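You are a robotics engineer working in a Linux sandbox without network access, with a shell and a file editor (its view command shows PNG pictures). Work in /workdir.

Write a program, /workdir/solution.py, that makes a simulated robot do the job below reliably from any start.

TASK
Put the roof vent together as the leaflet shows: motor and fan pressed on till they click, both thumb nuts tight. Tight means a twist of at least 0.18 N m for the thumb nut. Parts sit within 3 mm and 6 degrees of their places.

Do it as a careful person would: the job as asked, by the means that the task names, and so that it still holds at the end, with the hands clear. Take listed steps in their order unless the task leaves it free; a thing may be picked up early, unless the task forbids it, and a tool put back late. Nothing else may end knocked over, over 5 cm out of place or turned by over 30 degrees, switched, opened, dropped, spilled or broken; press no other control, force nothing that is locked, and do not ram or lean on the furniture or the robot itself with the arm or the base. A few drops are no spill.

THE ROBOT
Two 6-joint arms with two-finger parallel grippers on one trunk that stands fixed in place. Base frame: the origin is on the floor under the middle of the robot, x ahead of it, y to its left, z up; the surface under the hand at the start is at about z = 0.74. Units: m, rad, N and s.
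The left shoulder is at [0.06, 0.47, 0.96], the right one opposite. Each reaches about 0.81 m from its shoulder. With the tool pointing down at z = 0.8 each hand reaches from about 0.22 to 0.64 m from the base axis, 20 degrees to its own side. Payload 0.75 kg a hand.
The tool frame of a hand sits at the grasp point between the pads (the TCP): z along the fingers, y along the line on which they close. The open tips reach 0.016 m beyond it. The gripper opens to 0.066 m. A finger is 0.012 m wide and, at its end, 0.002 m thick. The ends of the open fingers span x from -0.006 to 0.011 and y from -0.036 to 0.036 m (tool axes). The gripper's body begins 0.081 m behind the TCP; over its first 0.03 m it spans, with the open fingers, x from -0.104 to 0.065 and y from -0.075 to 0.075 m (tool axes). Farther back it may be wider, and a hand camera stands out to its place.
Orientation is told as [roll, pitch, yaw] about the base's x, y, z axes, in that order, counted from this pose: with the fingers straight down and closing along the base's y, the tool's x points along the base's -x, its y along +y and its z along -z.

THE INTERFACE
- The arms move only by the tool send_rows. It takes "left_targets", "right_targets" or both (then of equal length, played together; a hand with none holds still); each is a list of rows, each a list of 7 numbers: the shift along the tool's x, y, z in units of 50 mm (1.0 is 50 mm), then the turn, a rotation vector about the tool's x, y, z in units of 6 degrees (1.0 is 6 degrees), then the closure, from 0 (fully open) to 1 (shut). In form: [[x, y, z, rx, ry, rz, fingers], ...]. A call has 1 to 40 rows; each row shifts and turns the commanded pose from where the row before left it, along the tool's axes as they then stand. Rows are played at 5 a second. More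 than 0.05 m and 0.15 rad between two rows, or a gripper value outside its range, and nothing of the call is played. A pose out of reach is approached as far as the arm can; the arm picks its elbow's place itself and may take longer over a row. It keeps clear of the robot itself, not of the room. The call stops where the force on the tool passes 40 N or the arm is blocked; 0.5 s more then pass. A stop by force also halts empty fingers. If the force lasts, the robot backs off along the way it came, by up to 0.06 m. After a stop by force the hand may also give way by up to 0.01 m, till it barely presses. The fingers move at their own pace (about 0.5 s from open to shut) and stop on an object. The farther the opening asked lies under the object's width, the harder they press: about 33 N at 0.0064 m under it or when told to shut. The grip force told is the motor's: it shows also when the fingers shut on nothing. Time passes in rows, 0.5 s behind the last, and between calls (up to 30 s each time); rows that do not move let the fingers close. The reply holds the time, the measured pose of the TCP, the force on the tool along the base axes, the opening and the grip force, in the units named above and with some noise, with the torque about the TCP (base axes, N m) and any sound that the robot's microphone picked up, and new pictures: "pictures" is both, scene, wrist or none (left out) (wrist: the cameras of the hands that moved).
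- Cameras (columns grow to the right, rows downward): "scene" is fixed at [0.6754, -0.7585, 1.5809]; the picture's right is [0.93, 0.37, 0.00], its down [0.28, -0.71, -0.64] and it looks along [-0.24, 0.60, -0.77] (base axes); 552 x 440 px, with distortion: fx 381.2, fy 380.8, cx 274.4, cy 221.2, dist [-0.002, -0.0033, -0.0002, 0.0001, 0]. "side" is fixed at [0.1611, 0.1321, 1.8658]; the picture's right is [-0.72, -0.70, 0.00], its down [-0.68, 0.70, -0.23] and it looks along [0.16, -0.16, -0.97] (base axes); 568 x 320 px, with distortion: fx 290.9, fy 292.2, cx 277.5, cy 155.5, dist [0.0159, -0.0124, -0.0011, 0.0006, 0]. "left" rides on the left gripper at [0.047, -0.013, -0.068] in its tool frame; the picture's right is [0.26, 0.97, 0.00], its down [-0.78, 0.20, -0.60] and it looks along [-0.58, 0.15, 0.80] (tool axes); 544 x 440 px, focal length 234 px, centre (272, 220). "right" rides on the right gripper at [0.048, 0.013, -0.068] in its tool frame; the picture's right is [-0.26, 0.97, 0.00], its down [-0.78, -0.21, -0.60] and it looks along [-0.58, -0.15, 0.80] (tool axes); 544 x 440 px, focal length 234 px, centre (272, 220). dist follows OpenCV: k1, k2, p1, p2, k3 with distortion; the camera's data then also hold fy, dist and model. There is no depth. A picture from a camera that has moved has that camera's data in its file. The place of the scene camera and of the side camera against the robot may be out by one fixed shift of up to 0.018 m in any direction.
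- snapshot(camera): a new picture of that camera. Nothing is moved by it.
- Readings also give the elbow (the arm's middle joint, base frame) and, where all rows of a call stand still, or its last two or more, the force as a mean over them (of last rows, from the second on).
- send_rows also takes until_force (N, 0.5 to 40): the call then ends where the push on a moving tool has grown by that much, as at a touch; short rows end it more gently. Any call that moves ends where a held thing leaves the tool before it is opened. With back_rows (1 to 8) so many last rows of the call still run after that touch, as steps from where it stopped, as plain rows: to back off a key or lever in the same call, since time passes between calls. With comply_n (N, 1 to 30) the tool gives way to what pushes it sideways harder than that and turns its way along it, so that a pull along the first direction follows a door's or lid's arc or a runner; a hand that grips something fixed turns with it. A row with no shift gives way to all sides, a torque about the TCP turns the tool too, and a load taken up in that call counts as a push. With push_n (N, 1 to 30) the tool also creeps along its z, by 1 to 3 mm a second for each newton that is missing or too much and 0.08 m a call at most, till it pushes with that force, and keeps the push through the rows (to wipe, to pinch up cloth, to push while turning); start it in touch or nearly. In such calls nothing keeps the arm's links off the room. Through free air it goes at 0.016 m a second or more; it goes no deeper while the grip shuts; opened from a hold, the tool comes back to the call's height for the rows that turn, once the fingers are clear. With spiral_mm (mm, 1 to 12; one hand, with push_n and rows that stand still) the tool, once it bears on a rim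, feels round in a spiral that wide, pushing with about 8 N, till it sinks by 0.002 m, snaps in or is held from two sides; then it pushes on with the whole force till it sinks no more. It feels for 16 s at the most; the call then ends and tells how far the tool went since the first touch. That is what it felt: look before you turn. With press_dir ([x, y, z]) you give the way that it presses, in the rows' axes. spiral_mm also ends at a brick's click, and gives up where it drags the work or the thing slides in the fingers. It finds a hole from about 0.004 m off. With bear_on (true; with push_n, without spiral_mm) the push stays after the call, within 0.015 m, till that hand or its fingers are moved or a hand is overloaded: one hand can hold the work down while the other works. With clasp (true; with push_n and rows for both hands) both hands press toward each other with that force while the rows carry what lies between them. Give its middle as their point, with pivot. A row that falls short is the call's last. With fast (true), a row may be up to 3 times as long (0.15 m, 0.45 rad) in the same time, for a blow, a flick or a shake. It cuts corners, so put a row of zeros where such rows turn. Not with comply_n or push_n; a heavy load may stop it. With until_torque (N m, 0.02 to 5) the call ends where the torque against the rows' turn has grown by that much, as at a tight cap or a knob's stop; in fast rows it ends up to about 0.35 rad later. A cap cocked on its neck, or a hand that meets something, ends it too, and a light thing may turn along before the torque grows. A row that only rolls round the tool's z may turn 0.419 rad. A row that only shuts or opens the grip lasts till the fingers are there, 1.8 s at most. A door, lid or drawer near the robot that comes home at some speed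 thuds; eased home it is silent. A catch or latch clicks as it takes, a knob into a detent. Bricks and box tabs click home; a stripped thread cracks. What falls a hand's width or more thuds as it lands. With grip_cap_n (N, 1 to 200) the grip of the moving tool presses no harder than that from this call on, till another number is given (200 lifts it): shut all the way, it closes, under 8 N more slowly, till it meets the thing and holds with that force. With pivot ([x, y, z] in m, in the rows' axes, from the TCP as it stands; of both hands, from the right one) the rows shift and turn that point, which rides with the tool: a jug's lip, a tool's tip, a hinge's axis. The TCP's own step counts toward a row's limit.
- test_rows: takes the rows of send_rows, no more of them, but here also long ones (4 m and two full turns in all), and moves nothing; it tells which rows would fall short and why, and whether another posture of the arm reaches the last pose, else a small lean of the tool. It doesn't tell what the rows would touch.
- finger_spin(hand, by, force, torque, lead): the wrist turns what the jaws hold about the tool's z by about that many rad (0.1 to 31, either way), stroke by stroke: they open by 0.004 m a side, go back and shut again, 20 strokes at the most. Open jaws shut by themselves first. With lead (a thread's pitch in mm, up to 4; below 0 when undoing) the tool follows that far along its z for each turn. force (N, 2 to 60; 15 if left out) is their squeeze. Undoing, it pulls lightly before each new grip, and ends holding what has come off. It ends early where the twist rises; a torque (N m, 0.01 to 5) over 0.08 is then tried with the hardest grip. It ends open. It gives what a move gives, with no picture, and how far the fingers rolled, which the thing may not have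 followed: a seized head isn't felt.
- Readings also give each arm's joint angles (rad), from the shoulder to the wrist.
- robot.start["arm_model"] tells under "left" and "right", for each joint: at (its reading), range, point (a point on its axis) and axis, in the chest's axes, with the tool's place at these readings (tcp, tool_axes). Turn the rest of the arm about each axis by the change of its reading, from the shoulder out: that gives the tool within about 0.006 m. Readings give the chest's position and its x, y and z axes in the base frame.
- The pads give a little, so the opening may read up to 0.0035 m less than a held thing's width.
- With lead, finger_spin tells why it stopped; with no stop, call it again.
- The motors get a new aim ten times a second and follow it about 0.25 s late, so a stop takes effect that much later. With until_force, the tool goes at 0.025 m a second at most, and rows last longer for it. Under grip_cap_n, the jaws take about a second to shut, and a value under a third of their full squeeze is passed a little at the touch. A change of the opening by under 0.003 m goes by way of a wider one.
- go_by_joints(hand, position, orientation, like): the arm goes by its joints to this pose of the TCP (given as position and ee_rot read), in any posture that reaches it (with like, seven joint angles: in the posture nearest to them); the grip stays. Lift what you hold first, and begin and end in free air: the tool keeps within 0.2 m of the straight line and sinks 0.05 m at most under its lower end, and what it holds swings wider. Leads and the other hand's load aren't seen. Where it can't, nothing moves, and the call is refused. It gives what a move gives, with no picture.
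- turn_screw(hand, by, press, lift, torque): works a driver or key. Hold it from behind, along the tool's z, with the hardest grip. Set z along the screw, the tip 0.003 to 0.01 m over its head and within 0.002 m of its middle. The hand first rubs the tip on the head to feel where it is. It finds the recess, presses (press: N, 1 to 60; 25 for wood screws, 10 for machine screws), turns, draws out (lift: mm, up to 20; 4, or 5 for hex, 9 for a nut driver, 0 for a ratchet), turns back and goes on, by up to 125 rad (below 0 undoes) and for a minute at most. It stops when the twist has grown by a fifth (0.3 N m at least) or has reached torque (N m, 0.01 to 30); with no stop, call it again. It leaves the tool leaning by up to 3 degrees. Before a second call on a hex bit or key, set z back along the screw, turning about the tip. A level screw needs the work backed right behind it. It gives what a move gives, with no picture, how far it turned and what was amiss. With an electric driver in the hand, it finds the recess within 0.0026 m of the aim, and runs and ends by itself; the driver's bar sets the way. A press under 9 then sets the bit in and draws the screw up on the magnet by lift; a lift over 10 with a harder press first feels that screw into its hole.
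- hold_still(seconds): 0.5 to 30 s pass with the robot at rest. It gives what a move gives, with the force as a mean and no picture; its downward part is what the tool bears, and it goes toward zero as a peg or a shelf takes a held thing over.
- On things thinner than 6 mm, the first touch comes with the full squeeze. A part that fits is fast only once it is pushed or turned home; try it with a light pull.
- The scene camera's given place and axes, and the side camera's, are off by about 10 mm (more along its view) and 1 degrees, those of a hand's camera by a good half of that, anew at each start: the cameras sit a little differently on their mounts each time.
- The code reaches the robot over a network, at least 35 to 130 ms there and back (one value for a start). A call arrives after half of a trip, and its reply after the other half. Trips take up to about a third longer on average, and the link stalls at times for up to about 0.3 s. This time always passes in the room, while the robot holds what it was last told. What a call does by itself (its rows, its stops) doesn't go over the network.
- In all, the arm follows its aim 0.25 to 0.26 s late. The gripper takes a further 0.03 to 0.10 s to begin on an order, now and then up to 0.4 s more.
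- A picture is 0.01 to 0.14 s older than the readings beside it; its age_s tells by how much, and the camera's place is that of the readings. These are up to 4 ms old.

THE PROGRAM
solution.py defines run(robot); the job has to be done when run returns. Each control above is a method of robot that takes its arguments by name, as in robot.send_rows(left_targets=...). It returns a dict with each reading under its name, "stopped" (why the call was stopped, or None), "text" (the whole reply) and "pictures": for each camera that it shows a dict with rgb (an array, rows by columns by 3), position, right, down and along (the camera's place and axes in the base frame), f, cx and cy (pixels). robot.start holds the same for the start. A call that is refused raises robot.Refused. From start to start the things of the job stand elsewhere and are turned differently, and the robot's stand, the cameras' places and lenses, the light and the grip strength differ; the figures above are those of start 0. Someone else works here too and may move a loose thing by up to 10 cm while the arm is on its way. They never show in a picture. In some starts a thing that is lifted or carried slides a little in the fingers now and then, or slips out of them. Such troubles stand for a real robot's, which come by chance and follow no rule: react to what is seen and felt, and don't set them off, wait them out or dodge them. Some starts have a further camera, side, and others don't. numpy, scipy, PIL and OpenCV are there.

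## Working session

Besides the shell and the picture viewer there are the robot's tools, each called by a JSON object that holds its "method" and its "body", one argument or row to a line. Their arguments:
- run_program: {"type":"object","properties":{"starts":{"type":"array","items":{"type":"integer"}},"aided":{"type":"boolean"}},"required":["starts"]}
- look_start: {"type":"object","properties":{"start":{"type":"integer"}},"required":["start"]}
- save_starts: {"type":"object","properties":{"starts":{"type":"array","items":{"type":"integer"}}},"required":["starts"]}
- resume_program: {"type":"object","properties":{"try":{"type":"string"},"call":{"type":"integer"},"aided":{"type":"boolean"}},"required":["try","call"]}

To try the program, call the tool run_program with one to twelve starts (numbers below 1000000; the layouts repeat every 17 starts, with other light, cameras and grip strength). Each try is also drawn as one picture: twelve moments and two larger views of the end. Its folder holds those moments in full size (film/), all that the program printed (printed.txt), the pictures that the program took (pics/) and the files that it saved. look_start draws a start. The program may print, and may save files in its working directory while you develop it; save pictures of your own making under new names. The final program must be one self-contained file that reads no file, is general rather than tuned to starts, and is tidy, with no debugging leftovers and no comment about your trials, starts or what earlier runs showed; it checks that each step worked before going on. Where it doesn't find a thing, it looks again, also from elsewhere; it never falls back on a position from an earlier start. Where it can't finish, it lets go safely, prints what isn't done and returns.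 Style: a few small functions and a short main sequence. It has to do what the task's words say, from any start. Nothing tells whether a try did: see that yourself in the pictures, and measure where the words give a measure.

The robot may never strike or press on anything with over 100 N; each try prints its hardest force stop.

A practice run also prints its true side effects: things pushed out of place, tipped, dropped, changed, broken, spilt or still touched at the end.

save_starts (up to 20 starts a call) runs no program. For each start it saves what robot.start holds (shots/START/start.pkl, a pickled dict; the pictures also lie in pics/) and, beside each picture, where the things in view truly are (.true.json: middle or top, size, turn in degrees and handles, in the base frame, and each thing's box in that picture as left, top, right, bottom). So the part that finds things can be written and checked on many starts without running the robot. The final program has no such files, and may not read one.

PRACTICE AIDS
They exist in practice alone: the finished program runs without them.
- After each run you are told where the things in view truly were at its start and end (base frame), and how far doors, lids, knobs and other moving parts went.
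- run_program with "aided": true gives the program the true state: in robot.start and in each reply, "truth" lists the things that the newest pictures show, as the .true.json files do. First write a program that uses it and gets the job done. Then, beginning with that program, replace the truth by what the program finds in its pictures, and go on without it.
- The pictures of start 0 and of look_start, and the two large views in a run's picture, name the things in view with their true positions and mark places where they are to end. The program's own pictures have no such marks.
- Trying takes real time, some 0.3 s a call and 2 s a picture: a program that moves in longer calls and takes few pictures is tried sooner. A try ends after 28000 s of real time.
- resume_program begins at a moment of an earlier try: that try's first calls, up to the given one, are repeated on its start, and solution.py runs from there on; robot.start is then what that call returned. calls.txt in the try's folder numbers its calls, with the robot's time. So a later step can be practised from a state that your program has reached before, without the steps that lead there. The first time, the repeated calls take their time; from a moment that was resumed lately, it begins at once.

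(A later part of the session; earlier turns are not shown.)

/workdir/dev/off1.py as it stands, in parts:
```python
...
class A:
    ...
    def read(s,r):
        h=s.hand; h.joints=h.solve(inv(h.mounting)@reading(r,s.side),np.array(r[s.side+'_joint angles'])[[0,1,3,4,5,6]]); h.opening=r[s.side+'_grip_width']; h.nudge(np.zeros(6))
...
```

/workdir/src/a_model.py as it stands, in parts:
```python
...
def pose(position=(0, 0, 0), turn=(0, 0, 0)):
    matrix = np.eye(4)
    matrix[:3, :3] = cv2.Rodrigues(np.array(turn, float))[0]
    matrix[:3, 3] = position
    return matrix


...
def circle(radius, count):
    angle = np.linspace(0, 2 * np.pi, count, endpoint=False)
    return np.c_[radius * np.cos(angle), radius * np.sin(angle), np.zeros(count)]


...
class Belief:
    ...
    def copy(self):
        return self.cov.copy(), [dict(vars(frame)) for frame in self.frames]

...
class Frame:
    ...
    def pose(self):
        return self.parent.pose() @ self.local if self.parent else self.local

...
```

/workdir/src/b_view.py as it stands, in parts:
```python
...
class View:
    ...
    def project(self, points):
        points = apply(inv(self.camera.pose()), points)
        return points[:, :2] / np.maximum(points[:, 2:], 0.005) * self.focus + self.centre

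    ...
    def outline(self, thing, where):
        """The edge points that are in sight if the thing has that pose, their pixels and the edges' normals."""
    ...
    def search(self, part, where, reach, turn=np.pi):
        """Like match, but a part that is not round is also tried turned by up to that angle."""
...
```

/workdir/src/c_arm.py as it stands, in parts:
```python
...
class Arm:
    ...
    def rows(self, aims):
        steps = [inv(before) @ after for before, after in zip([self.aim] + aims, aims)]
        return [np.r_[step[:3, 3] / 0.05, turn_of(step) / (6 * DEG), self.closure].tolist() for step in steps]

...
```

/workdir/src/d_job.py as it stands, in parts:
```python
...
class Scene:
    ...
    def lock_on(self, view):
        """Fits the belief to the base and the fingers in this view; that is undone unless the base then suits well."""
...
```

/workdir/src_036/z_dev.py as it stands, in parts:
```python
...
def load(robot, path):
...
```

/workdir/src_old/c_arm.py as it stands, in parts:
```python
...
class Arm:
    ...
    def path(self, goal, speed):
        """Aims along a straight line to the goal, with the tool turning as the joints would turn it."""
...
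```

{"method": "run_program", "body": {
  "starts": [0,1,2,3,4,5,6,7,8,9,10,11],
  "aided": true
}}

```text
start 0: the program ran to its end; ended at 1841 s after 2756 calls; force stops 0; side effects: none; picture: runs/038_start0/film.png
truly, at the start (base frame, m): vent base middle [0.505, 0.007, 0.794], turned -100.0 degrees; fly screen middle [0.498, 0.261, 0.749], turned 87.0 degrees; vent dome middle [0.492, -0.404, 0.765], turned -122.0 degrees; spacer middle [0.354, -0.146, 0.76], turned -21.0 degrees; spacer middle [0.302, -0.414, 0.76], turned -37.0 degrees; fan motor middle [0.372, 0.171, 0.76], turned -45.0 degrees; fan middle [0.343, 0.301, 0.753], turned 92.0 degrees; thumb nut middle [0.313, 0.023, 0.747], turned -31.0 degrees; thumb nut middle [0.299, -0.16, 0.747], turned 30.0 degrees
truly, at the end (base frame, m): vent base middle [0.344, 0.011, 0.794], turned -96.0 degrees; fly screen middle [0.344, 0.01, 0.758], turned -20.0 degrees; vent dome middle [0.492, -0.404, 0.765], turned -122.0 degrees; spacer middle [0.339, -0.16, 0.75], turned -24.0 degrees; spacer middle [0.335, -0.071, 0.81], turned -113.0 degrees; fan motor middle [0.344, 0.011, 0.788], turned 16.0 degrees; fan middle [0.345, 0.012, 0.81], turned 64.0 degrees; thumb nut middle [0.284, 0.18, 0.747], turned -22.0 degrees; thumb nut middle [0.299, -0.16, 0.747], turned 30.0 degrees
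Trouble with the fan: injected
Trouble with the fan: the fan is not where it was
Trouble with the fan: the fan is not where it was
Trouble with the spacer: injected
Trouble with the spacer: there is no way to move the spacer
Trouble with the spacer: there is no way to move the spacer
Trouble with the spacer: there is no way to move the spacer
Trouble with the spacer: there is no way to move the spacer
Trouble with the spacer: there is no way to move the spacer
FAILED spacer
Trouble with the spacer: injected
['fit the spacer', 'fit the dome', 'fit the nut', 'fit the nut', 'tighten a nut', 'tighten a nut']

start 1: the program ran to its end; ended at 1843 s after 1605 calls; force stops 0; side effects: rv spacer0 on the floor; picture: runs/038_start1/film.png
truly, at the start (base frame, m): vent base middle [0.535, -0.027, 0.794], turned -95.0 degrees; fly screen middle [0.44, 0.182, 0.749], turned -76.0 degrees; vent dome middle [0.665, -0.328, 0.765], turned -177.0 degrees; spacer middle [0.367, 0.083, 0.76], turned 94.0 degrees; spacer middle [0.388, -0.025, 0.76], turned 114.0 degrees; fan motor middle [0.305, -0.019, 0.76], turned 104.0 degrees; fan middle [0.584, 0.406, 0.753], turned -134.0 degrees; thumb nut middle [0.44, -0.219, 0.747], turned 55.0 degrees; thumb nut middle [0.374, -0.461, 0.747], turned -139.0 degrees
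truly, at the end (base frame, m): vent base middle [0.37, 0.009, 0.794], turned -84.0 degrees; fly screen middle [0.37, 0.009, 0.758], turned -20.0 degrees; vent dome middle [0.665, -0.328, 0.765], turned -177.0 degrees; spacer middle [0.379, -0.072, 0.81], turned 138.0 degrees; fan motor middle [0.37, 0.009, 0.788], turned 101.0 degrees; fan middle [0.368, 0.009, 0.81], turned 175.0 degrees; thumb nut middle [0.44, -0.219, 0.747], turned 55.0 degrees; thumb nut middle [0.374, -0.461, 0.747], turned -139.0 degrees
Trouble with the spacer: injected
Trouble with the spacer: there is no way to move the spacer
Trouble with the spacer: the spacer is not where it was
Trouble with the spacer: the spacer is not where it was
Trouble with the spacer: the spacer is not where it was
Trouble with the spacer: there is no way to move the spacer
FAILED spacer
Trouble with the spacer: injected
Trouble with the spacer: the spacer is not where it was
Trouble with the spacer: the spacer is not where it was
Trouble with the spacer: the spacer is not where it was
Trouble with the spacer: the spacer is not where it was
Trouble with the spacer: the spacer is not where it was
FAILED spacer
['fit the spacer', 'fit the spacer', 'fit the dome', 'fit the nut', 'fit the nut', 'tighten a nut', 'tighten a nut']

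start 2: the program ran to its end; ended at 1205 s after 1339 calls; force stops 0; side effects: none; picture: runs/038_start2/film.png
truly, at the start (base frame, m): vent base middle [0.474, 0.087, 0.794], turned 84.0 degrees; fly screen middle [0.496, 0.324, 0.749], turned -87.0 degrees; vent dome middle [0.544, -0.27, 0.765], turned 6.0 degrees; spacer middle [0.635, -0.077, 0.76], turned 35.0 degrees; spacer middle [0.339, -0.252, 0.76], turned -79.0 degrees; fan motor middle [0.273, 0.093, 0.76], turned -155.0 degrees; fan middle [0.345, 0.409, 0.753], turned -160.0 degrees; thumb nut middle [0.508, -0.069, 0.747], turned 5.0 degrees; thumb nut middle [0.343, -0.09, 0.747], turned 164.0 degrees
truly, at the end (base frame, m): vent base middle [0.374, -0.009, 0.794], turned 82.0 degrees; fly screen middle [0.375, -0.009, 0.758], turned -164.0 degrees; vent dome middle [0.544, -0.27, 0.765], turned 6.0 degrees; spacer middle [0.386, 0.073, 0.81], turned 40.0 degrees; spacer middle [0.363, -0.09, 0.81], turned -21.0 degrees; fan motor middle [0.374, -0.009, 0.788], turned -137.0 degrees; fan middle [0.373, -0.008, 0.81], turned 155.0 degrees; thumb nut middle [0.508, -0.069, 0.747], turned 5.0 degrees; thumb nut middle [0.289, -0.183, 0.747], turned 163.0 degrees
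Trouble with the screen: injected
Trouble with the spacer: injected
Trouble with the spacer: injected
Trouble with the spacer: the spacer is not where it was
Trouble with the spacer: the spacer is not where it was
Trouble with the spacer: the spacer is not where it was
Trouble with the spacer: the spacer is not where it was
Trouble with the spacer: there is no way to move the spacer
FAILED spacer
['fit the spacer', 'fit the dome', 'fit the nut', 'fit the nut', 'tighten a nut', 'tighten a nut']

start 3: the program ran to its end; ended at 2146 s after 2679 calls; force stops 0; side effects: none; picture: runs/038_start3/film.png
truly, at the start (base frame, m): vent base middle [0.452, -0.05, 0.794], turned -89.0 degrees; fly screen middle [0.529, 0.163, 0.749], turned -9.0 degrees; vent dome middle [0.526, -0.394, 0.765], turned -170.0 degrees; spacer middle [0.319, -0.26, 0.76], turned -171.0 degrees; spacer middle [0.301, 0.022, 0.76], turned 159.0 degrees; fan motor middle [0.342, 0.152, 0.76], turned 167.0 degrees; fan middle [0.357, 0.299, 0.753], turned -111.0 degrees; thumb nut middle [0.298, -0.128, 0.747], turned -164.0 degrees; thumb nut middle [0.55, -0.198, 0.747], turned -124.0 degrees
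truly, at the end (base frame, m): vent base middle [0.337, 0.008, 0.794], turned -106.0 degrees; fly screen middle [0.338, 0.007, 0.758], turned -134.0 degrees; vent dome middle [0.338, 0.008, 0.845], turned -106.0 degrees; spacer middle [0.314, -0.071, 0.81], turned 54.0 degrees; spacer middle [0.36, 0.087, 0.81], turned -149.0 degrees; fan motor middle [0.337, 0.008, 0.788], turned 172.0 degrees; fan middle [0.336, 0.006, 0.81], turned -133.0 degrees; thumb nut middle [0.293, -0.092, 0.75], turned 36.0 degrees; thumb nut middle [0.36, 0.086, 0.848], turned -88.0 degrees
Trouble with the screen: injected
Trouble with the screen: the screen is not where it was
Trouble with the motor: injected
Trouble with the fan: injected
Trouble with the spacer: injected
Trouble with the spacer: injected
Trouble with the nut: injected
Trouble with the nut: injected
Trouble with the nut: there is no way to move the nut
Trouble with the nut: there is no way to move the nut
Trouble with the nut: there is no way to move the nut
Trouble with the nut: there is no way to move the nut
Trouble with the nut: there is no way to move the nut
FAILED nut
['fit the nut', 'tighten a nut', 'tighten a nut']

start 4: the program ran to its end; ended at 2321 s after 3896 calls; force stops 0; side effects: none; picture: runs/038_start4/film.png
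truly, at the start (base frame, m): vent base middle [0.522, 0.021, 0.794], turned -100.0 degrees; fly screen middle [0.602, 0.275, 0.749], turned -89.0 degrees; vent dome middle [0.681, -0.276, 0.765], turned 119.0 degrees; spacer middle [0.296, 0.023, 0.76], turned 12.0 degrees; spacer middle [0.333, -0.313, 0.76], turned 131.0 degrees; fan motor middle [0.406, 0.359, 0.76], turned 27.0 degrees; fan middle [0.596, 0.424, 0.753], turned 104.0 degrees; thumb nut middle [0.371, -0.027, 0.747], turned -44.0 degrees; thumb nut middle [0.341, -0.211, 0.747], turned 66.0 degrees
truly, at the end (base frame, m): vent base middle [0.368, -0.002, 0.794], turned -83.0 degrees; fly screen middle [0.368, -0.002, 0.758], turned 164.0 degrees; vent dome middle [0.681, -0.276, 0.765], turned 119.0 degrees; spacer middle [0.358, 0.08, 0.81], turned 68.0 degrees; spacer middle [0.368, -0.195, 0.75], turned 175.0 degrees; fan motor middle [0.368, -0.002, 0.788], turned 33.0 degrees; fan middle [0.369, -0.002, 0.81], turned 13.0 degrees; thumb nut middle [0.291, -0.158, 0.747], turned -46.0 degrees; thumb nut middle [0.341, -0.211, 0.747], turned 66.0 degrees
Trouble with the screen: injected
Trouble with the motor: injected
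Trouble with the fan: injected
Trouble with the spacer: injected
Trouble with the spacer: the spacer is not where it was
Trouble with the spacer: the spacer is not where it was
Trouble with the spacer: there is no way to move the spacer
Trouble with the spacer: there is no way to move the spacer
Trouble with the spacer: there is no way to move the spacer
FAILED spacer
Trouble with the spacer: injected
Trouble with the spacer: there is no way to move the spacer
Trouble with the spacer: there is no way to move the spacer
Trouble with the spacer: there is no way to move the spacer
Trouble with the spacer: there is no way to move the spacer
['fit the spacer', 'fit the dome', 'fit the nut', 'fit the nut', 'tighten a nut', 'tighten a nut']

start 5: the program ran to its end; ended at 2910 s after 3064 calls; force stops 0; side effects: none; picture: runs/038_start5/film.png
truly, at the start (base frame, m): vent base middle [0.519, -0.019, 0.794], turned -165.0 degrees; fly screen middle [0.438, 0.193, 0.749], turned -88.0 degrees; vent dome middle [0.457, -0.359, 0.765], turned 1.0 degrees; spacer middle [0.296, 0.159, 0.76], turned 115.0 degrees; spacer middle [0.287, -0.288, 0.76], turned -175.0 degrees; fan motor middle [0.337, 0.033, 0.76], turned 142.0 degrees; fan middle [0.384, 0.355, 0.753], turned 59.0 degrees; thumb nut middle [0.356, -0.093, 0.747], turned -136.0 degrees; thumb nut middle [0.315, -0.146, 0.747], turned -150.0 degrees
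truly, at the end (base frame, m): vent base middle [0.343, 0.023, 0.794], turned -113.0 degrees; fly screen middle [0.343, 0.022, 0.758], turned -152.0 degrees; vent dome middle [0.342, 0.023, 0.845], turned 66.0 degrees; spacer middle [0.374, 0.098, 0.81], turned -151.0 degrees; spacer middle [0.311, -0.052, 0.81], turned -143.0 degrees; fan motor middle [0.303, 0.147, 0.758], turned -161.0 degrees; fan middle [0.384, 0.355, 0.753], turned 59.0 degrees; thumb nut middle [0.311, -0.053, 0.848], turned 151.0 degrees; thumb nut middle [0.359, 0.106, 0.849], turned 70.0 degrees
Trouble with the screen: injected
Trouble with the screen: the screen is not where it was
Trouble with the motor: injected
Trouble with the motor: the motor is not where it was
Trouble with the motor: the motor is not where it was
Trouble with the motor: the motor is not where it was
Trouble with the motor: the motor is not where it was
Trouble with the motor: the motor is not where it was
FAILED motor
Trouble with the spacer: injected
Trouble with the spacer: injected
Trouble with the dome: injected
Trouble with the nut: injected
Trouble with the nut: the nut would not go on
Trouble with the nut: the nut would not go on
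Trouble with the nut: the nut would not go on
Trouble with the nut: the nut would not go on
Trouble with the nut: injected
['fit the motor', 'fit the fan', 'tighten a nut', 'tighten a nut']

start 6: the program ran to its end; ended at 2166 s after 2669 calls; force stops 0; side effects: none; picture: runs/038_start6/film.png
truly, at the start (base frame, m): vent base middle [0.475, 0.1, 0.794], turned -90.0 degrees; fly screen middle [0.489, 0.329, 0.749], turned -62.0 degrees; vent dome middle [0.484, -0.282, 0.765], turned -175.0 degrees; spacer middle [0.541, -0.047, 0.76], turned 18.0 degrees; spacer middle [0.584, -0.063, 0.76], turned -126.0 degrees; fan motor middle [0.287, 0.388, 0.76], turned 124.0 degrees; fan middle [0.486, 0.519, 0.753], turned 36.0 degrees; thumb nut middle [0.298, 0.067, 0.747], turned -110.0 degrees; thumb nut middle [0.347, 0.082, 0.747], turned -179.0 degrees
truly, at the end (base frame, m): vent base middle [0.339, -0.005, 0.794], turned -79.0 degrees; fly screen middle [0.339, -0.004, 0.758], turned -57.0 degrees; vent dome middle [0.484, -0.282, 0.765], turned -175.0 degrees; spacer middle [0.355, 0.018, 0.762], turned -123.0 degrees; spacer middle [0.355, -0.086, 0.81], turned -125.0 degrees; fan motor middle [0.339, -0.005, 0.788], turned 171.0 degrees; fan middle [0.34, -0.006, 0.81], turned -29.0 degrees; thumb nut middle [0.288, -0.178, 0.747], turned -147.0 degrees; thumb nut middle [0.307, 0.221, 0.747], turned 166.0 degrees
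Trouble with the nut: the nut is not where it was
Trouble with the nut: stopped in row 8 (left hand): the held thing left the tool; the commanded pose is now the measured one
Trouble with the motor: injected
Trouble with the spacer: injected
Trouble with the spacer: there is no way to move the spacer
Trouble with the spacer: the spacer is not where it was
Trouble with the spacer: there is no way to move the spacer
Trouble with the spacer: the spacer is not where it was
Trouble with the spacer: the spacer is not where it was
FAILED spacer
Trouble with the spacer: injected
Trouble with the spacer: stopped in row 1 (right hand): the held thing left the tool; the commanded pose is now the measured one
['fit the spacer', 'fit the dome', 'fit the nut', 'fit the nut', 'tighten a nut', 'tighten a nut']

start 7: the program ran to its end; ended at 1684 s after 1900 calls; force stops 0; side effects: none; picture: runs/038_start7/film.png
truly, at the start (base frame, m): vent base middle [0.412, -0.005, 0.794], turned 93.0 degrees; fly screen middle [0.458, 0.279, 0.749], turned -171.0 degrees; vent dome middle [0.425, -0.25, 0.765], turned 97.0 degrees; spacer middle [0.552, 0.025, 0.76], turned 143.0 degrees; spacer middle [0.28, 0.043, 0.76], turned -25.0 degrees; fan motor middle [0.325, 0.177, 0.76], turned -152.0 degrees; fan middle [0.303, 0.366, 0.753], turned 143.0 degrees; thumb nut middle [0.318, -0.408, 0.747], turned -33.0 degrees; thumb nut middle [0.224, -0.214, 0.747], turned 95.0 degrees
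truly, at the end (base frame, m): vent base middle [0.355, 0.006, 0.794], turned 87.0 degrees; fly screen middle [0.355, 0.007, 0.758], turned 125.0 degrees; vent dome middle [0.425, -0.25, 0.765], turned 97.0 degrees; spacer middle [0.351, -0.076, 0.81], turned 136.0 degrees; spacer middle [0.359, 0.089, 0.81], turned -14.0 degrees; fan motor middle [0.355, 0.006, 0.788], turned 147.0 degrees; fan middle [0.448, 0.083, 0.753], turned 168.0 degrees; thumb nut middle [0.318, -0.408, 0.747], turned -33.0 degrees; thumb nut middle [0.29, -0.163, 0.747], turned 166.0 degrees
Trouble with the fan: injected
Trouble with the fan: the hand missed the fan
Trouble with the fan: the hand missed the fan
Trouble with the fan: the hand missed the fan
Trouble with the fan: the hand missed the fan
Trouble with the fan: the hand missed the fan
FAILED fan
Trouble with the spacer: injected
Trouble with the spacer: the spacer is not where it was
Trouble with the spacer: the spacer is not where it was
Trouble with the spacer: the spacer is not where it was
Trouble with the spacer: there is no way to move the spacer
Trouble with the spacer: there is no way to move the spacer
FAILED spacer
Trouble with the spacer: injected
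['fit the fan', 'fit the spacer', 'fit the dome', 'fit the nut', 'fit the nut', 'tighten a nut', 'tighten a nut']

start 8: the program ran to its end; ended at 2615 s after 3138 calls; force stops 0; side effects: none; picture: runs/038_start8/film.png
truly, at the start (base frame, m): vent base middle [0.549, -0.025, 0.794], turned 174.0 degrees; fly screen middle [0.599, 0.168, 0.749], turned -102.0 degrees; vent dome middle [0.495, -0.469, 0.765], turned -79.0 degrees; spacer middle [0.318, 0.081, 0.76], turned -71.0 degrees; spacer middle [0.297, 0.138, 0.76], turned 93.0 degrees; fan motor middle [0.372, 0.13, 0.76], turned 157.0 degrees; fan middle [0.418, 0.247, 0.753], turned 30.0 degrees; thumb nut middle [0.428, -0.177, 0.747], turned 36.0 degrees; thumb nut middle [0.44, -0.3, 0.747], turned 62.0 degrees
truly, at the end (base frame, m): vent base middle [0.328, 0.007, 0.794], turned 111.0 degrees; fly screen middle [0.328, 0.006, 0.758], turned -54.0 degrees; vent dome middle [0.495, -0.469, 0.765], turned -79.0 degrees; spacer middle [0.297, 0.084, 0.81], turned 31.0 degrees; spacer middle [0.289, 0.181, 0.76], turned -141.0 degrees; fan motor middle [0.328, 0.007, 0.788], turned 179.0 degrees; fan middle [0.329, 0.007, 0.81], turned 8.0 degrees; thumb nut middle [0.307, -0.2, 0.747], turned 30.0 degrees; thumb nut middle [0.44, -0.3, 0.747], turned 62.0 degrees
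Trouble with the motor: injected
Trouble with the spacer: the spacer is not where it was
Trouble with the spacer: injected
Trouble with the spacer: the spacer is not where it was
Trouble with the spacer: the spacer is not where it was
Trouble with the spacer: the spacer is not where it was
Trouble with the spacer: the spacer is not where it was
FAILED spacer
Trouble with the spacer: injected
Trouble with the spacer: there is no way to move the spacer
Trouble with the spacer: the spacer would not go on
Trouble with the spacer: the spacer would not go on
Trouble with the spacer: the spacer would not go on
Trouble with the spacer: the spacer would not go on
FAILED spacer
['fit the spacer', 'fit the spacer', 'fit the dome', 'fit the nut', 'fit the nut', 'tighten a nut', 'tighten a nut']

start 9: the program ran to its end; ended at 796 s after 889 calls; force stops 0; side effects: none; picture: runs/038_start9/film.png
truly, at the start (base frame, m): vent base middle [0.471, 0.001, 0.794], turned -115.0 degrees; fly screen middle [0.557, 0.252, 0.749], turned 93.0 degrees; vent dome middle [0.556, -0.353, 0.765], turned -29.0 degrees; spacer middle [0.435, -0.17, 0.76], turned -90.0 degrees; spacer middle [0.308, -0.049, 0.76], turned -176.0 degrees; fan motor middle [0.284, 0.007, 0.76], turned 159.0 degrees; fan middle [0.4, 0.253, 0.753], turned 20.0 degrees; thumb nut middle [0.33, -0.312, 0.747], turned -55.0 degrees; thumb nut middle [0.364, -0.251, 0.747], turned -175.0 degrees
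truly, at the end (base frame, m): vent base middle [0.378, 0.01, 0.794], turned -79.0 degrees; fly screen middle [0.378, 0.01, 0.758], turned 124.0 degrees; vent dome middle [0.556, -0.353, 0.765], turned -29.0 degrees; spacer middle [0.435, -0.17, 0.76], turned -90.0 degrees; spacer middle [0.294, -0.182, 0.76], turned 175.0 degrees; fan motor middle [0.301, 0.152, 0.758], turned -141.0 degrees; fan middle [0.4, 0.253, 0.753], turned 20.0 degrees; thumb nut middle [0.33, -0.312, 0.747], turned -55.0 degrees; thumb nut middle [0.364, -0.251, 0.747], turned -175.0 degrees
Trouble with the screen: injected
Trouble with the motor: injected
Trouble with the motor: the motor is not where it was
Trouble with the motor: the motor is not where it was
Trouble with the motor: the motor is not where it was
Trouble with the motor: the motor is not where it was
Trouble with the motor: the motor is not where it was
FAILED motor
Trouble with the spacer: a pose is out of reach
Trouble with the spacer: row 1 steps farther than a row can; nothing moved
Trouble with the spacer: row 1 steps farther than a row can; nothing moved
Trouble with the spacer: row 1 steps farther than a row can; nothing moved
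Trouble with the spacer: row 1 steps farther than a row can; nothing moved
Trouble with the spacer: row 1 steps farther than a row can; nothing moved
 getattr(s._r, name)(**kw); s.keep(name, kw, r)
           ~~~~~~~~~~~~^^
Refused: row 1 steps farther than a row can; nothing moved

start 10: the program ran to its end; ended at 1399 s after 1541 calls; force stops 0; side effects: none; picture: runs/038_start10/film.png
truly, at the start (base frame, m): vent base middle [0.442, -0.016, 0.794], turned 174.0 degrees; fly screen middle [0.617, 0.282, 0.749], turned -95.0 degrees; vent dome middle [0.392, -0.39, 0.765], turned 10.0 degrees; spacer middle [0.418, -0.228, 0.76], turned 50.0 degrees; spacer middle [0.275, 0.052, 0.76], turned 173.0 degrees; fan motor middle [0.446, 0.19, 0.76], turned 143.0 degrees; fan middle [0.351, 0.319, 0.753], turned -138.0 degrees; thumb nut middle [0.328, -0.228, 0.747], turned -179.0 degrees; thumb nut middle [0.283, -0.15, 0.747], turned -28.0 degrees; leaflet middle [0.746, -0.08, 0.873], turned -71.0 degrees
truly, at the end (base frame, m): vent base middle [0.328, -0.015, 0.794], turned 123.0 degrees; fly screen middle [0.329, -0.014, 0.758], turned -92.0 degrees; vent dome middle [0.392, -0.39, 0.765], turned 10.0 degrees; spacer middle [0.373, -0.084, 0.81], turned 138.0 degrees; spacer middle [0.284, 0.054, 0.81], turned -154.0 degrees; fan motor middle [0.328, -0.015, 0.788], turned 51.0 degrees; fan middle [0.329, -0.016, 0.81], turned -85.0 degrees; thumb nut middle [0.328, -0.228, 0.747], turned -179.0 degrees; thumb nut middle [0.286, -0.181, 0.747], turned -13.0 degrees
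Trouble with the motor: injected
Trouble with the fan: injected
Trouble with the spacer: injected
Trouble with the spacer: the spacer is not where it was
Trouble with the spacer: the spacer is not where it was
Trouble with the spacer: the spacer is not where it was
Trouble with the spacer: the spacer is not where it was
Trouble with the spacer: there is no way to move the spacer
FAILED spacer
Trouble with the spacer: injected
['fit the spacer', 'fit the dome', 'fit the nut', 'fit the nut', 'tighten a nut', 'tighten a nut']

start 11: the program ran to its end; ended at 1717 s after 1845 calls; force stops 0; side effects: none; picture: runs/038_start11/film.png
truly, at the start (base frame, m): vent base middle [0.575, 0.073, 0.794], turned 12.0 degrees; fly screen middle [0.657, 0.318, 0.749], turned 57.0 degrees; vent dome middle [0.562, -0.258, 0.765], turned 112.0 degrees; spacer middle [0.304, -0.288, 0.76], turned 74.0 degrees; spacer middle [0.375, -0.047, 0.76], turned 119.0 degrees; fan motor middle [0.387, 0.039, 0.76], turned 59.0 degrees; fan middle [0.375, 0.263, 0.753], turned -97.0 degrees; thumb nut middle [0.421, -0.493, 0.747], turned -23.0 degrees; thumb nut middle [0.44, -0.082, 0.747], turned 142.0 degrees
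truly, at the end (base frame, m): vent base middle [0.327, 0.022, 0.794], turned 59.0 degrees; fly screen middle [0.327, 0.022, 0.76], turned -4.0 degrees; vent dome middle [0.327, 0.021, 0.845], turned -121.0 degrees; spacer middle [0.286, -0.048, 0.81], turned 111.0 degrees; spacer middle [0.369, 0.092, 0.81], turned 56.0 degrees; fan motor middle [0.32, 0.052, 0.773], turned 101.0 degrees; fan middle [0.375, 0.263, 0.753], turned -97.0 degrees; thumb nut middle [0.369, 0.092, 0.848], turned 66.0 degrees; thumb nut middle [0.285, -0.048, 0.848], turned 157.0 degrees
Trouble with the motor: injected
Trouble with the motor: there is no way to move the motor
Trouble with the motor: there is no way to move the motor
Trouble with the motor: the motor is not where it was
Trouble with the motor: there is no way to move the motor
Trouble with the motor: there is no way to move the motor
FAILED motor
Trouble with the spacer: injected
Trouble with the spacer: the spacer is not where it was
Trouble with the spacer: injected
Trouble with the nut: injected
['fit the motor', 'fit the fan', 'tighten a nut', 'tighten a nut']
```

```bash
cd /workdir && cat > dev/inj.py <<'EOF'
import sys,re,glob,pickle,numpy as np
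pre=sys.argv[1]
for f in sorted(glob.glob('runs/%s_*/notes.txt'%pre),key=lambda f:int(re.findall(r'start(\d+)',f)[0])):
    run=f.split('/')[1]; L=pickle.load(open('runs/%s/log.pkl'%run,'rb')); lines=open(f).read().split('\n')
    for i,l in enumerate(lines):
        if 'INJECT' in l or 'TROUBLE' in l and 'left the tool' in l:
            k=int(l.split()[0][1:]); kind=l.split()[2 if 'INJECT' in l else 3]; ev=[]
            before=[t for j in range(k,0,-1) for t in L[j][2].get('truth') or [] if t['name'].endswith(kind) and t['centre'][2]>.77 and j<k][:1]
            tr=None
            for j in range(k+1,min(k+25,len(L))):
                T=L[j][2].get('truth') or []; b=[t for t in T if 'base' in t['name']]; c=[t for t in T if t['name'].endswith(kind)]
                if c and b and L[j][2].get('pictures'):
                    tr=(c,b[0]); break
            for m in lines[i+1:]:
                w=m.split()
                if len(w)<2: continue
                if w[1] in('SAVED','FAILED','INJECT'): ev.append('OK' if w[1]=='SAVED' else w[1]); break
                if w[1]=='found': ev.append('f')
                if w[1]=='hunted': ev.append('h%.2f'%np.mean(eval(re.sub(r'np.float\d+','',re.findall(r'\] (\[(?:np.float\d+\(.*?\)|[\d.]+)(?:, .*?)*?\]) \[',m)[-1]))))
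                if w[1]=='located': ev.append('L')
                if w[1]=='SHIFT': ev.append('S')
                if w[1]=='TROUBLE' and 'injected' not in m: ev.append('!'+('lost' if 'not where' in m else 'noway' if 'no way' in m else '_'.join(w[-3:])))
            s=''
            if tr: s=' '.join('r%d z%d t%d'%(np.hypot(*np.subtract(t['centre'],tr[1]['centre'])[:2])*1e3,t['centre'][2]*1e3-740,t['tilt']) for t in tr[0])
            print(run[9:],k,kind,' '.join(l.split()[4:7:2]) if 'INJECT' in l else 'REAL','|',s,'|',' '.join(ev[:9]),ev[-1] if len(ev)>9 else '')
EOF
python3 dev/inj.py 038
```

```text
0 442 fan 121 117 | r2 z72 t0 | h0.48 !lost h0.48 !lost h0.48 L OK 
0 630 spacer 88 90 | r171 z10 t90 r427 z20 t0 | h0.72 L !noway h0.73 L !noway h0.72 L !noway FAILED
0 2236 spacer 42 49 | r171 z10 t90 r244 z10 t90 | h0.72 L S S OK 
1 648 spacer 146 142 | r182 z20 t0 r81 z70 t0 | h0.51 L !noway h0.59 !lost f !lost h0.42 h0.56 FAILED
1 1364 spacer 38 68 | r327 z-730 t90 r81 z70 t0 | f !lost h0.43 h0.42 h0.41 h0.41 !lost h0.42 h0.40 FAILED
2 291 screen 123 135 | r171 z9 t0 | f OK 
2 582 spacer 25 27 | r269 z20 t0 r184 z20 t0 | f OK 
2 874 spacer 135 131 | r82 z70 t0 r81 z70 t0 | h0.38 h0.46 h0.38 h0.54 !lost h0.61 !lost h0.59 !lost FAILED
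3 296 screen 119 125 | r117 z27 t19 | h0.47 h0.25 h0.43 !lost h0.49 L S OK 
3 614 motor 41 70 | r135 z20 t0 | f OK 
3 754 fan 126 134 | r143 z16 t4 | f OK 
3 878 spacer 83 92 | r268 z20 t0 r148 z10 t90 | h0.72 L S S OK 
3 1464 spacer 125 135 | r124 z10 t90 r82 z70 t0 | h0.63 L S S OK 
3 2135 nut 10 82 | r193 z7 t0 r184 z7 t0 | f OK 
3 2275 nut 127 145 | r109 z10 t34 r81 z108 t0 | h0.60 L !noway h0.59 L !noway h0.59 L !noway FAILED
4 413 screen 53 85 | r147 z13 t4 | f OK 
4 542 motor 23 28 | r228 z20 t0 | f OK 
4 678 fan 32 60 | r154 z13 t0 | f OK 
4 811 spacer 148 150 | r200 z20 t0 r193 z10 t90 | h0.50 !lost h0.50 !lost h0.46 h0.70 L !noway h0.70 FAILED
4 1849 spacer 25 31 | r171 z10 t90 r193 z10 t90 | h0.74 L S !noway h0.73 L S !noway h0.73 OK
5 569 screen 125 134 | r81 z39 t20 | h0.58 L S !lost f OK 
5 871 motor 59 93 | r139 z18 t90 | h0.58 L S !lost h0.59 !lost h0.61 !lost h0.61 FAILED
5 1201 spacer 29 31 | r290 z20 t0 r239 z20 t0 | f OK 
5 1352 spacer 155 157 | r433 z10 t90 r81 z70 t0 | h0.41 h0.67 L S OK 
5 1668 dome 55 108 | r196 z30 t3 | h0.77 L OK 
5 1814 nut 134 144 | r232 z7 t0 r165 z7 t180 | f !not_go_on f !not_go_on f !not_go_on f !not_go_on f OK
5 2962 nut 111 117 | r124 z7 t0 r85 z109 t90 | h0.66 L OK 
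6 164 nut REAL | r335 z7 t0 r159 z7 t0 | f S f f OK 
6 444 motor 103 127 | r132 z20 t0 | f OK 
6 660 spacer 111 117 | r28 z22 t90 r251 z20 t0 | h0.55 L !noway h0.46 h0.40 h0.45 h0.41 !lost h0.49 FAILED
6 1575 spacer 10 12 | r28 z22 t90 r163 z10 t90 | h0.36 h0.75 L S S !the_measured_one h0.73 L S OK
6 2087 spacer REAL | r28 z22 t90 r274 z10 t90 | h0.73 L S S OK 
7 547 fan 105 99 | r116 z13 t180 | h0.61 L !missed_the_fan h0.75 L S !missed_the_fan h0.76 L FAILED
7 906 spacer 125 119 | r82 z70 t0 r241 z20 t0 | h0.50 L S !lost h0.55 !lost h0.55 !lost h0.52 FAILED
7 1796 spacer 30 62 | r82 z70 t0 r134 z20 t0 | f OK 
8 721 motor 67 70 | r204 z18 t90 | h0.63 L S OK 
8 1251 spacer 128 125 | r82 z70 t180 r155 z20 t0 | h0.35 h0.46 h0.53 !lost h0.49 !lost h0.51 !lost h0.50 FAILED
8 1403 spacer 38 92 | r82 z70 t180 r174 z10 t90 | h0.73 L S !noway h0.74 L S S !not_go_on FAILED
9 288 screen 24 28 | r236 z9 t0 | f OK 
9 430 motor 106 129 | r161 z18 t90 | h0.61 L S !lost h0.61 L S !lost h0.62 FAILED
10 538 motor 27 34 | r148 z20 t0 | f OK 
10 672 fan 126 132 | r94 z32 t28 | h0.53 L S OK 
10 967 spacer 120 116 | r231 z20 t0 r81 z70 t0 | h0.54 !lost h0.52 !lost h0.55 !lost h0.46 h0.50 !lost FAILED
10 1434 spacer 82 94 | r136 z20 t0 r81 z70 t0 | f OK 
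11 718 motor 98 104 | r30 z33 t75 | h0.53 L !noway h0.54 L !noway h0.51 !lost h0.56 FAILED
11 1100 spacer 105 109 | r311 z20 t0 r282 z10 t90 | h0.52 !lost h0.47 h0.71 L S OK 
11 1441 spacer 33 37 | r195 z20 t0 r81 z70 t180 | f OK 
11 1670 nut 36 90 | r190 z7 t0 r228 z7 t0 | f OK 
```

```bash
cd /workdir && grep -n -E "TROUBLE|reach|FIT|FAILED" runs/038_start9/notes.txt | tail -12 | cut -c1-330; python3 - <<'EOF'
import pickle,numpy as np
L=pickle.load(open('runs/038_start9/log.pkl','rb'))
for k in range(len(L)-9,len(L)):
    n,kw,r=L[k]; side='left' if 'left_targets' in kw or kw.get('hand')=='left' else 'right'
    print(k,n,side,len(kw.get(side+'_targets',[])),r.get(side+'_position'),r.get(side+'_ee_rot'),r.get(side+'_joint angles'),r['text'][:80].replace('\n','|') if n=='test_rows' else '')
EOF
tail -30 runs/038_start9/notes.txt | grep -E "File|Error" | cut -c1-120
```

```text
623:#865 send_rows left hand out of reach, approached as far as the arm can: row 1 (row 1: joint 6 at its end (1 is at the shoulder); short by 0.011 m and 0.017 rad)
624:#865 TROUBLE fit spacer a pose is out of reach
625:#870 send_rows left hand out of reach, approached as far as the arm can: row 1 (row 1: joint 6 at its end (1 is at the shoulder); short by 0.01 m and 0.017 rad)
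626:#871 TROUBLE fit spacer row 1 steps farther than a row can; nothing moved
627:#873 send_rows left hand out of reach, approached as far as the arm can: row 1 (row 1: joint 6 at its end (1 is at the shoulder); short by 0.007 m and 0.017 rad)
628:#873 TROUBLE fit spacer row 1 steps farther than a row can; nothing moved
629:#877 send_rows left hand out of reach, approached as far as the arm can: row 1 (row 1: joint 6 at its end (1 is at the shoulder); short by 0.006 m and 0.017 rad)
630:#877 TROUBLE fit spacer row 1 steps farther than a row can; nothing moved
631:#880 send_rows left hand out of reach, approached as far as the arm can: row 1 (row 1: joint 6 at its end (1 is at the shoulder); short by 0.006 m and 0.017 rad)
632:#880 TROUBLE fit spacer row 1 steps farther than a row can; nothing moved
633:#884 send_rows left hand out of reach, approached as far as the arm can: row 1 (row 1: joint 6 at its end (1 is at the shoulder); short by 0.007 m and 0.017 rad)
634:#884 TROUBLE fit spacer row 1 steps farther than a row can; nothing moved
876 send_rows left 1 [0.2768, 0.1361, 0.9224] [-0.297, 0.288, 1.892] [1.124, 0.051, 0.0, 2.047, -0.38, 0.757, -2.985] 
877 send_rows left 1 [0.2769, 0.136, 0.9226] [-0.297, 0.288, 1.892] [1.124, 0.051, 0.0, 2.047, -0.38, 0.759, -2.985] 
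878 send_rows left 1 [0.2769, 0.1362, 0.9272] [-0.295, 0.288, 1.899] [1.124, 0.042, 0.0, 2.04, -0.375, 0.775, -2.985] 
879 send_rows left 1 [0.2769, 0.1356, 0.9317] [-0.3, 0.29, 1.899] [1.126, 0.037, 0.0, 2.032, -0.377, 0.787, -2.986] 
880 send_rows left 1 [0.2774, 0.1356, 0.9327] [-0.304, 0.292, 1.895] [1.127, 0.035, 0.0, 2.032, -0.382, 0.787, -2.986] 
881 send_rows left 1 [0.2764, 0.1357, 0.9365] [-0.305, 0.291, 1.894] [1.131, 0.026, 0.0, 2.028, -0.382, 0.798, -2.986] 
882 send_rows left 1 [0.277, 0.1357, 0.9417] [-0.311, 0.293, 1.897] [1.133, 0.019, 0.0, 2.018, -0.382, 0.817, -2.986] 
883 send_rows left 1 [0.2758, 0.1357, 0.9468] [-0.312, 0.293, 1.895] [1.136, 0.01, 0.0, 2.012, -0.382, 0.831, -2.986] 
884 send_rows left 1 [0.2757, 0.1355, 0.9472] [-0.314, 0.295, 1.894] [1.138, 0.009, 0.0, 2.012, -0.384, 0.831, -2.986] 
  File "solution.py", line 905, in locate
  File "solution.py", line 804, in look
  File "solution.py", line 771, in travel
  File "solution.py", line 776, in travel
  File "solution.py", line 671, in move
  File "solution.py", line 1413, in play
  File "solution.py", line 648, in play
  File "solution.py", line 1361, in call
```

```bash
cd /workdir && cat > dev/cases.py <<'EOF'
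import sys,re,glob,pickle,numpy as np,cv2; sys.path.insert(0,'/workdir/dev'); import off,drops
def case(run,k0,G):
    """belief saved before call k0, and the calls of the first three pictures after it"""
    lines=[l for l in open('/workdir/runs/%s/notes.txt'%run) if l[0]=='#']
    st=[l.split()[2] for l in lines if 'SAVED' in l and int(l.split()[0][1:])<k0][-1]
    L,job,view=off.load(run,G); s=pickle.load(open('/workdir/runs/%s/state_%s.pkl'%(run,st),'rb')); fr=job.belief.frames; job.belief.cov=s['cov']
    for f,d in zip(fr,s['frames']):
        vars(f).update({k:v for k,v in d.items() if k!='own'}); f.parent=None if d['parent'] is None else fr[d['parent']]; f.fitted=[fr[i] for i in d['fitted']]
    for a,d in zip(job.arms,s['arms']): vars(a).update(d)
    ks=[k for k in range(k0+1,len(L)) if L[k][2].get('pictures')]
    return L,job,view,ks
def crop(v,p,size=140,z=2,over=None):
    im=np.uint8(255*np.clip(v.rgb*1.2/255,0,1)[...,::-1]**.8).copy(); u0,v0=np.clip(v.project(p[None])[0].astype(int)-size//2,0,[544-size,440-size])
    im=cv2.resize(im[v0:v0+size,u0:u0+size],None,fx=z,fy=z,interpolation=cv2.INTER_CUBIC)
    if over is not None:
        for a,b in (over+.5-[u0,v0])*z-.5: cv2.circle(im,(int(a),int(b)),1,(0,0,255),-1)
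    return im
EOF
cat > /tmp/t.py <<'EOF'
import sys; sys.path.insert(0,'/workdir/dev'); from cases import *
np.set_printoptions(suppress=True,linewidth=170); G=off.env(); rows=[]
for st,k0,kind in [(1,648,'spacer'),(2,874,'spacer'),(7,906,'spacer'),(8,1251,'spacer'),(10,967,'spacer'),(0,442,'fan'),(4,811,'spacer'),(11,1100,'spacer'),(3,1464,'spacer'),(10,672,'fan')]:
    L,job,view,ks=case('038_start%d'%st,k0,G); b=job.base; part=[p for p in job.parts if p.kind==kind and p not in b.fitted][0]; part.known=False
    out=[]; row=[]
    for k in ks[:3]:
        arm,v=view(k); ok=job.lock_on(v); sc=[]
        for side in ((-1,1) if kind=='spacer' else (0,)):
            w=b.pose()@G['pose']((side*.082,0,G['SEAT'][kind])); s=v.search(part,w,1); sc.append(s)
        best=max(sc,key=lambda s:s.score); out.append([round(float(s.score),2) for s in sc]); row.append(crop(v,best.pose[:3,3],100,2,v.outline(part,best.pose)[1]))
    print(st,kind,out,[round(f.local[0,3],2) for f in b.fitted if f.kind=='spacer']); rows.append(np.hstack(row))
cv2.imwrite('/workdir/view/a.png',np.vstack([np.hstack(rows[i:i+2]) for i in (0,2,4,6)]))
EOF
python3 /tmp/t.py
```

```text
1 spacer [[0.64, 0.36], [0.63, 0.28], [0.71, 0.24]] []
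2 spacer [[0.0, 0.67], [0.74, 0.73], [0.72, 0.66]] [np.float64(-0.08)]
7 spacer [[0.0, 0.7], [0.29, 0.71], [0.28, 0.72]] []
8 spacer [[0.69, 0.0], [0.68, 0.31], [0.64, 0.0]] []
10 spacer [[0.7, 0.3], [0.71, 0.51], [0.7, 0.56]] []
0 fan [[0.77], [0.78], [0.79]] []
4 spacer [[0.46, 0.35], [0.51, 0.41], [0.5, 0.26]] []
11 spacer [[0.47, 0.0], [0.46, 0.0], [0.52, 0.34]] []
3 spacer [[0.0, 0.54], [0.0, 0.46], [0.68, 0.47]] [np.float64(-0.08)]
10 fan [[0.48], [0.5], [0.49]] []
```

View /workdir/view/a.png

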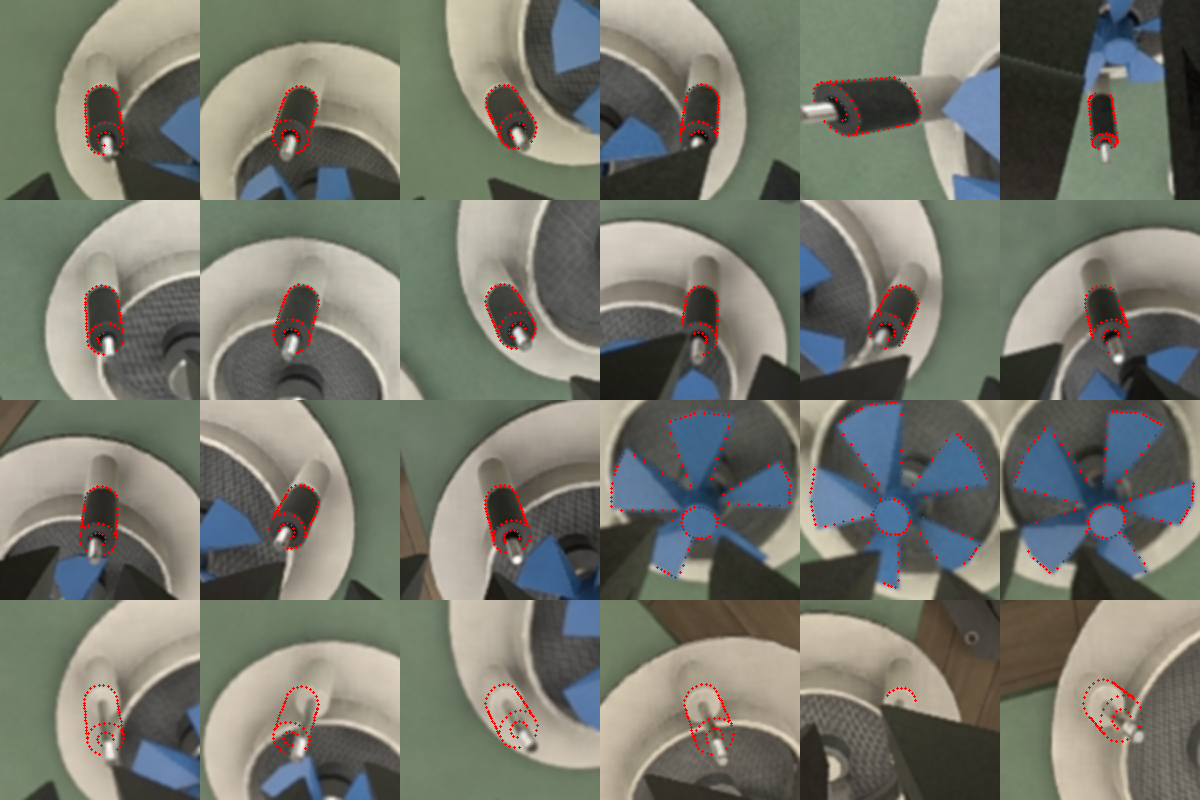

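```bash
cd /workdir && for s in 5:871 9:430; do r=runs/038_start${s%:*}; awk -v k=${s#*:} '{n=substr($1,2)+0} n>=k && n<k+75' $r/notes.txt | grep -E "hunted|located|SHIFT|sight|TROUBLE" | sed -E 's/np.float[0-9]+//g' | cut -c1-190 | head -14; done; python3 - <<'EOF'
import glob,cv2,numpy as np,sys
sys.path.insert(0,'dev')
ims=[]
for st,k in ((5,871),(9,430),(8,721)):
    fs=sorted((f for f in glob.glob('runs/038_start%d/o*motor.jpg'%st) if int(f.split('/')[-1][1:].split('_')[0])>k),key=lambda f:int(f.split('/')[-1][1:].split('_')[0]))[:4]
    for f in fs:
        im=cv2.imread(f); m=(im[...,2]>200)&(im[...,1]<60); y,x=np.nonzero(m); cx,cy=int(np.median(x)),int(np.median(y)); x0,y0=np.clip(cx-150,0,1088-300),np.clip(cy-150,0,880-300)
        c=im[y0:y0+300,x0:x0+300].copy(); cv2.putText(c,f.split('/')[-1][:10],(4,16),0,.6,(0,255,255)); ims.append(c)
cv2.imwrite('view/a.png',np.vstack([np.hstack(ims[i:i+4]) for i in (0,4,8)]))
EOF
```

```text
#871 TROUBLE fit motor injected
#883   hunted motor [0.319 0.118] [0.305 0.144 0.741] [-0.08 -0.01  1.  ] [(0.61), (0.52), (0.61)] [([0.303, 0.147, 0.758], -161.0, 90, 0.739)]
#886   sight motor 0.51 [-0.7 -0.6  0. ] [-0.  0. -0.]
#889   sight motor 0.58 [-0.  -2.1 -0.3] [-0. -0.  0.]
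#889   located motor [0.308 0.141 0.741] [-0.15  0.    0.99]
#430 TROUBLE fit motor injected
#443   hunted motor [0.318 0.126] [0.307 0.148 0.747] [-0.43  0.25  0.87] [(0.63), (0.59), (0.61)] [([0.301, 0.152, 0.758], -141.0, 90, 0.736)]
#446   sight motor 0.52 [-0.7 -0.4  0.4] [-0.  0. -0.]
#449   sight motor 0.55 [ 0.7  2.  -0.3] [ 0. -0. -0.]
#449   located motor [0.306 0.148 0.746] [-0.41  0.27  0.87]
```

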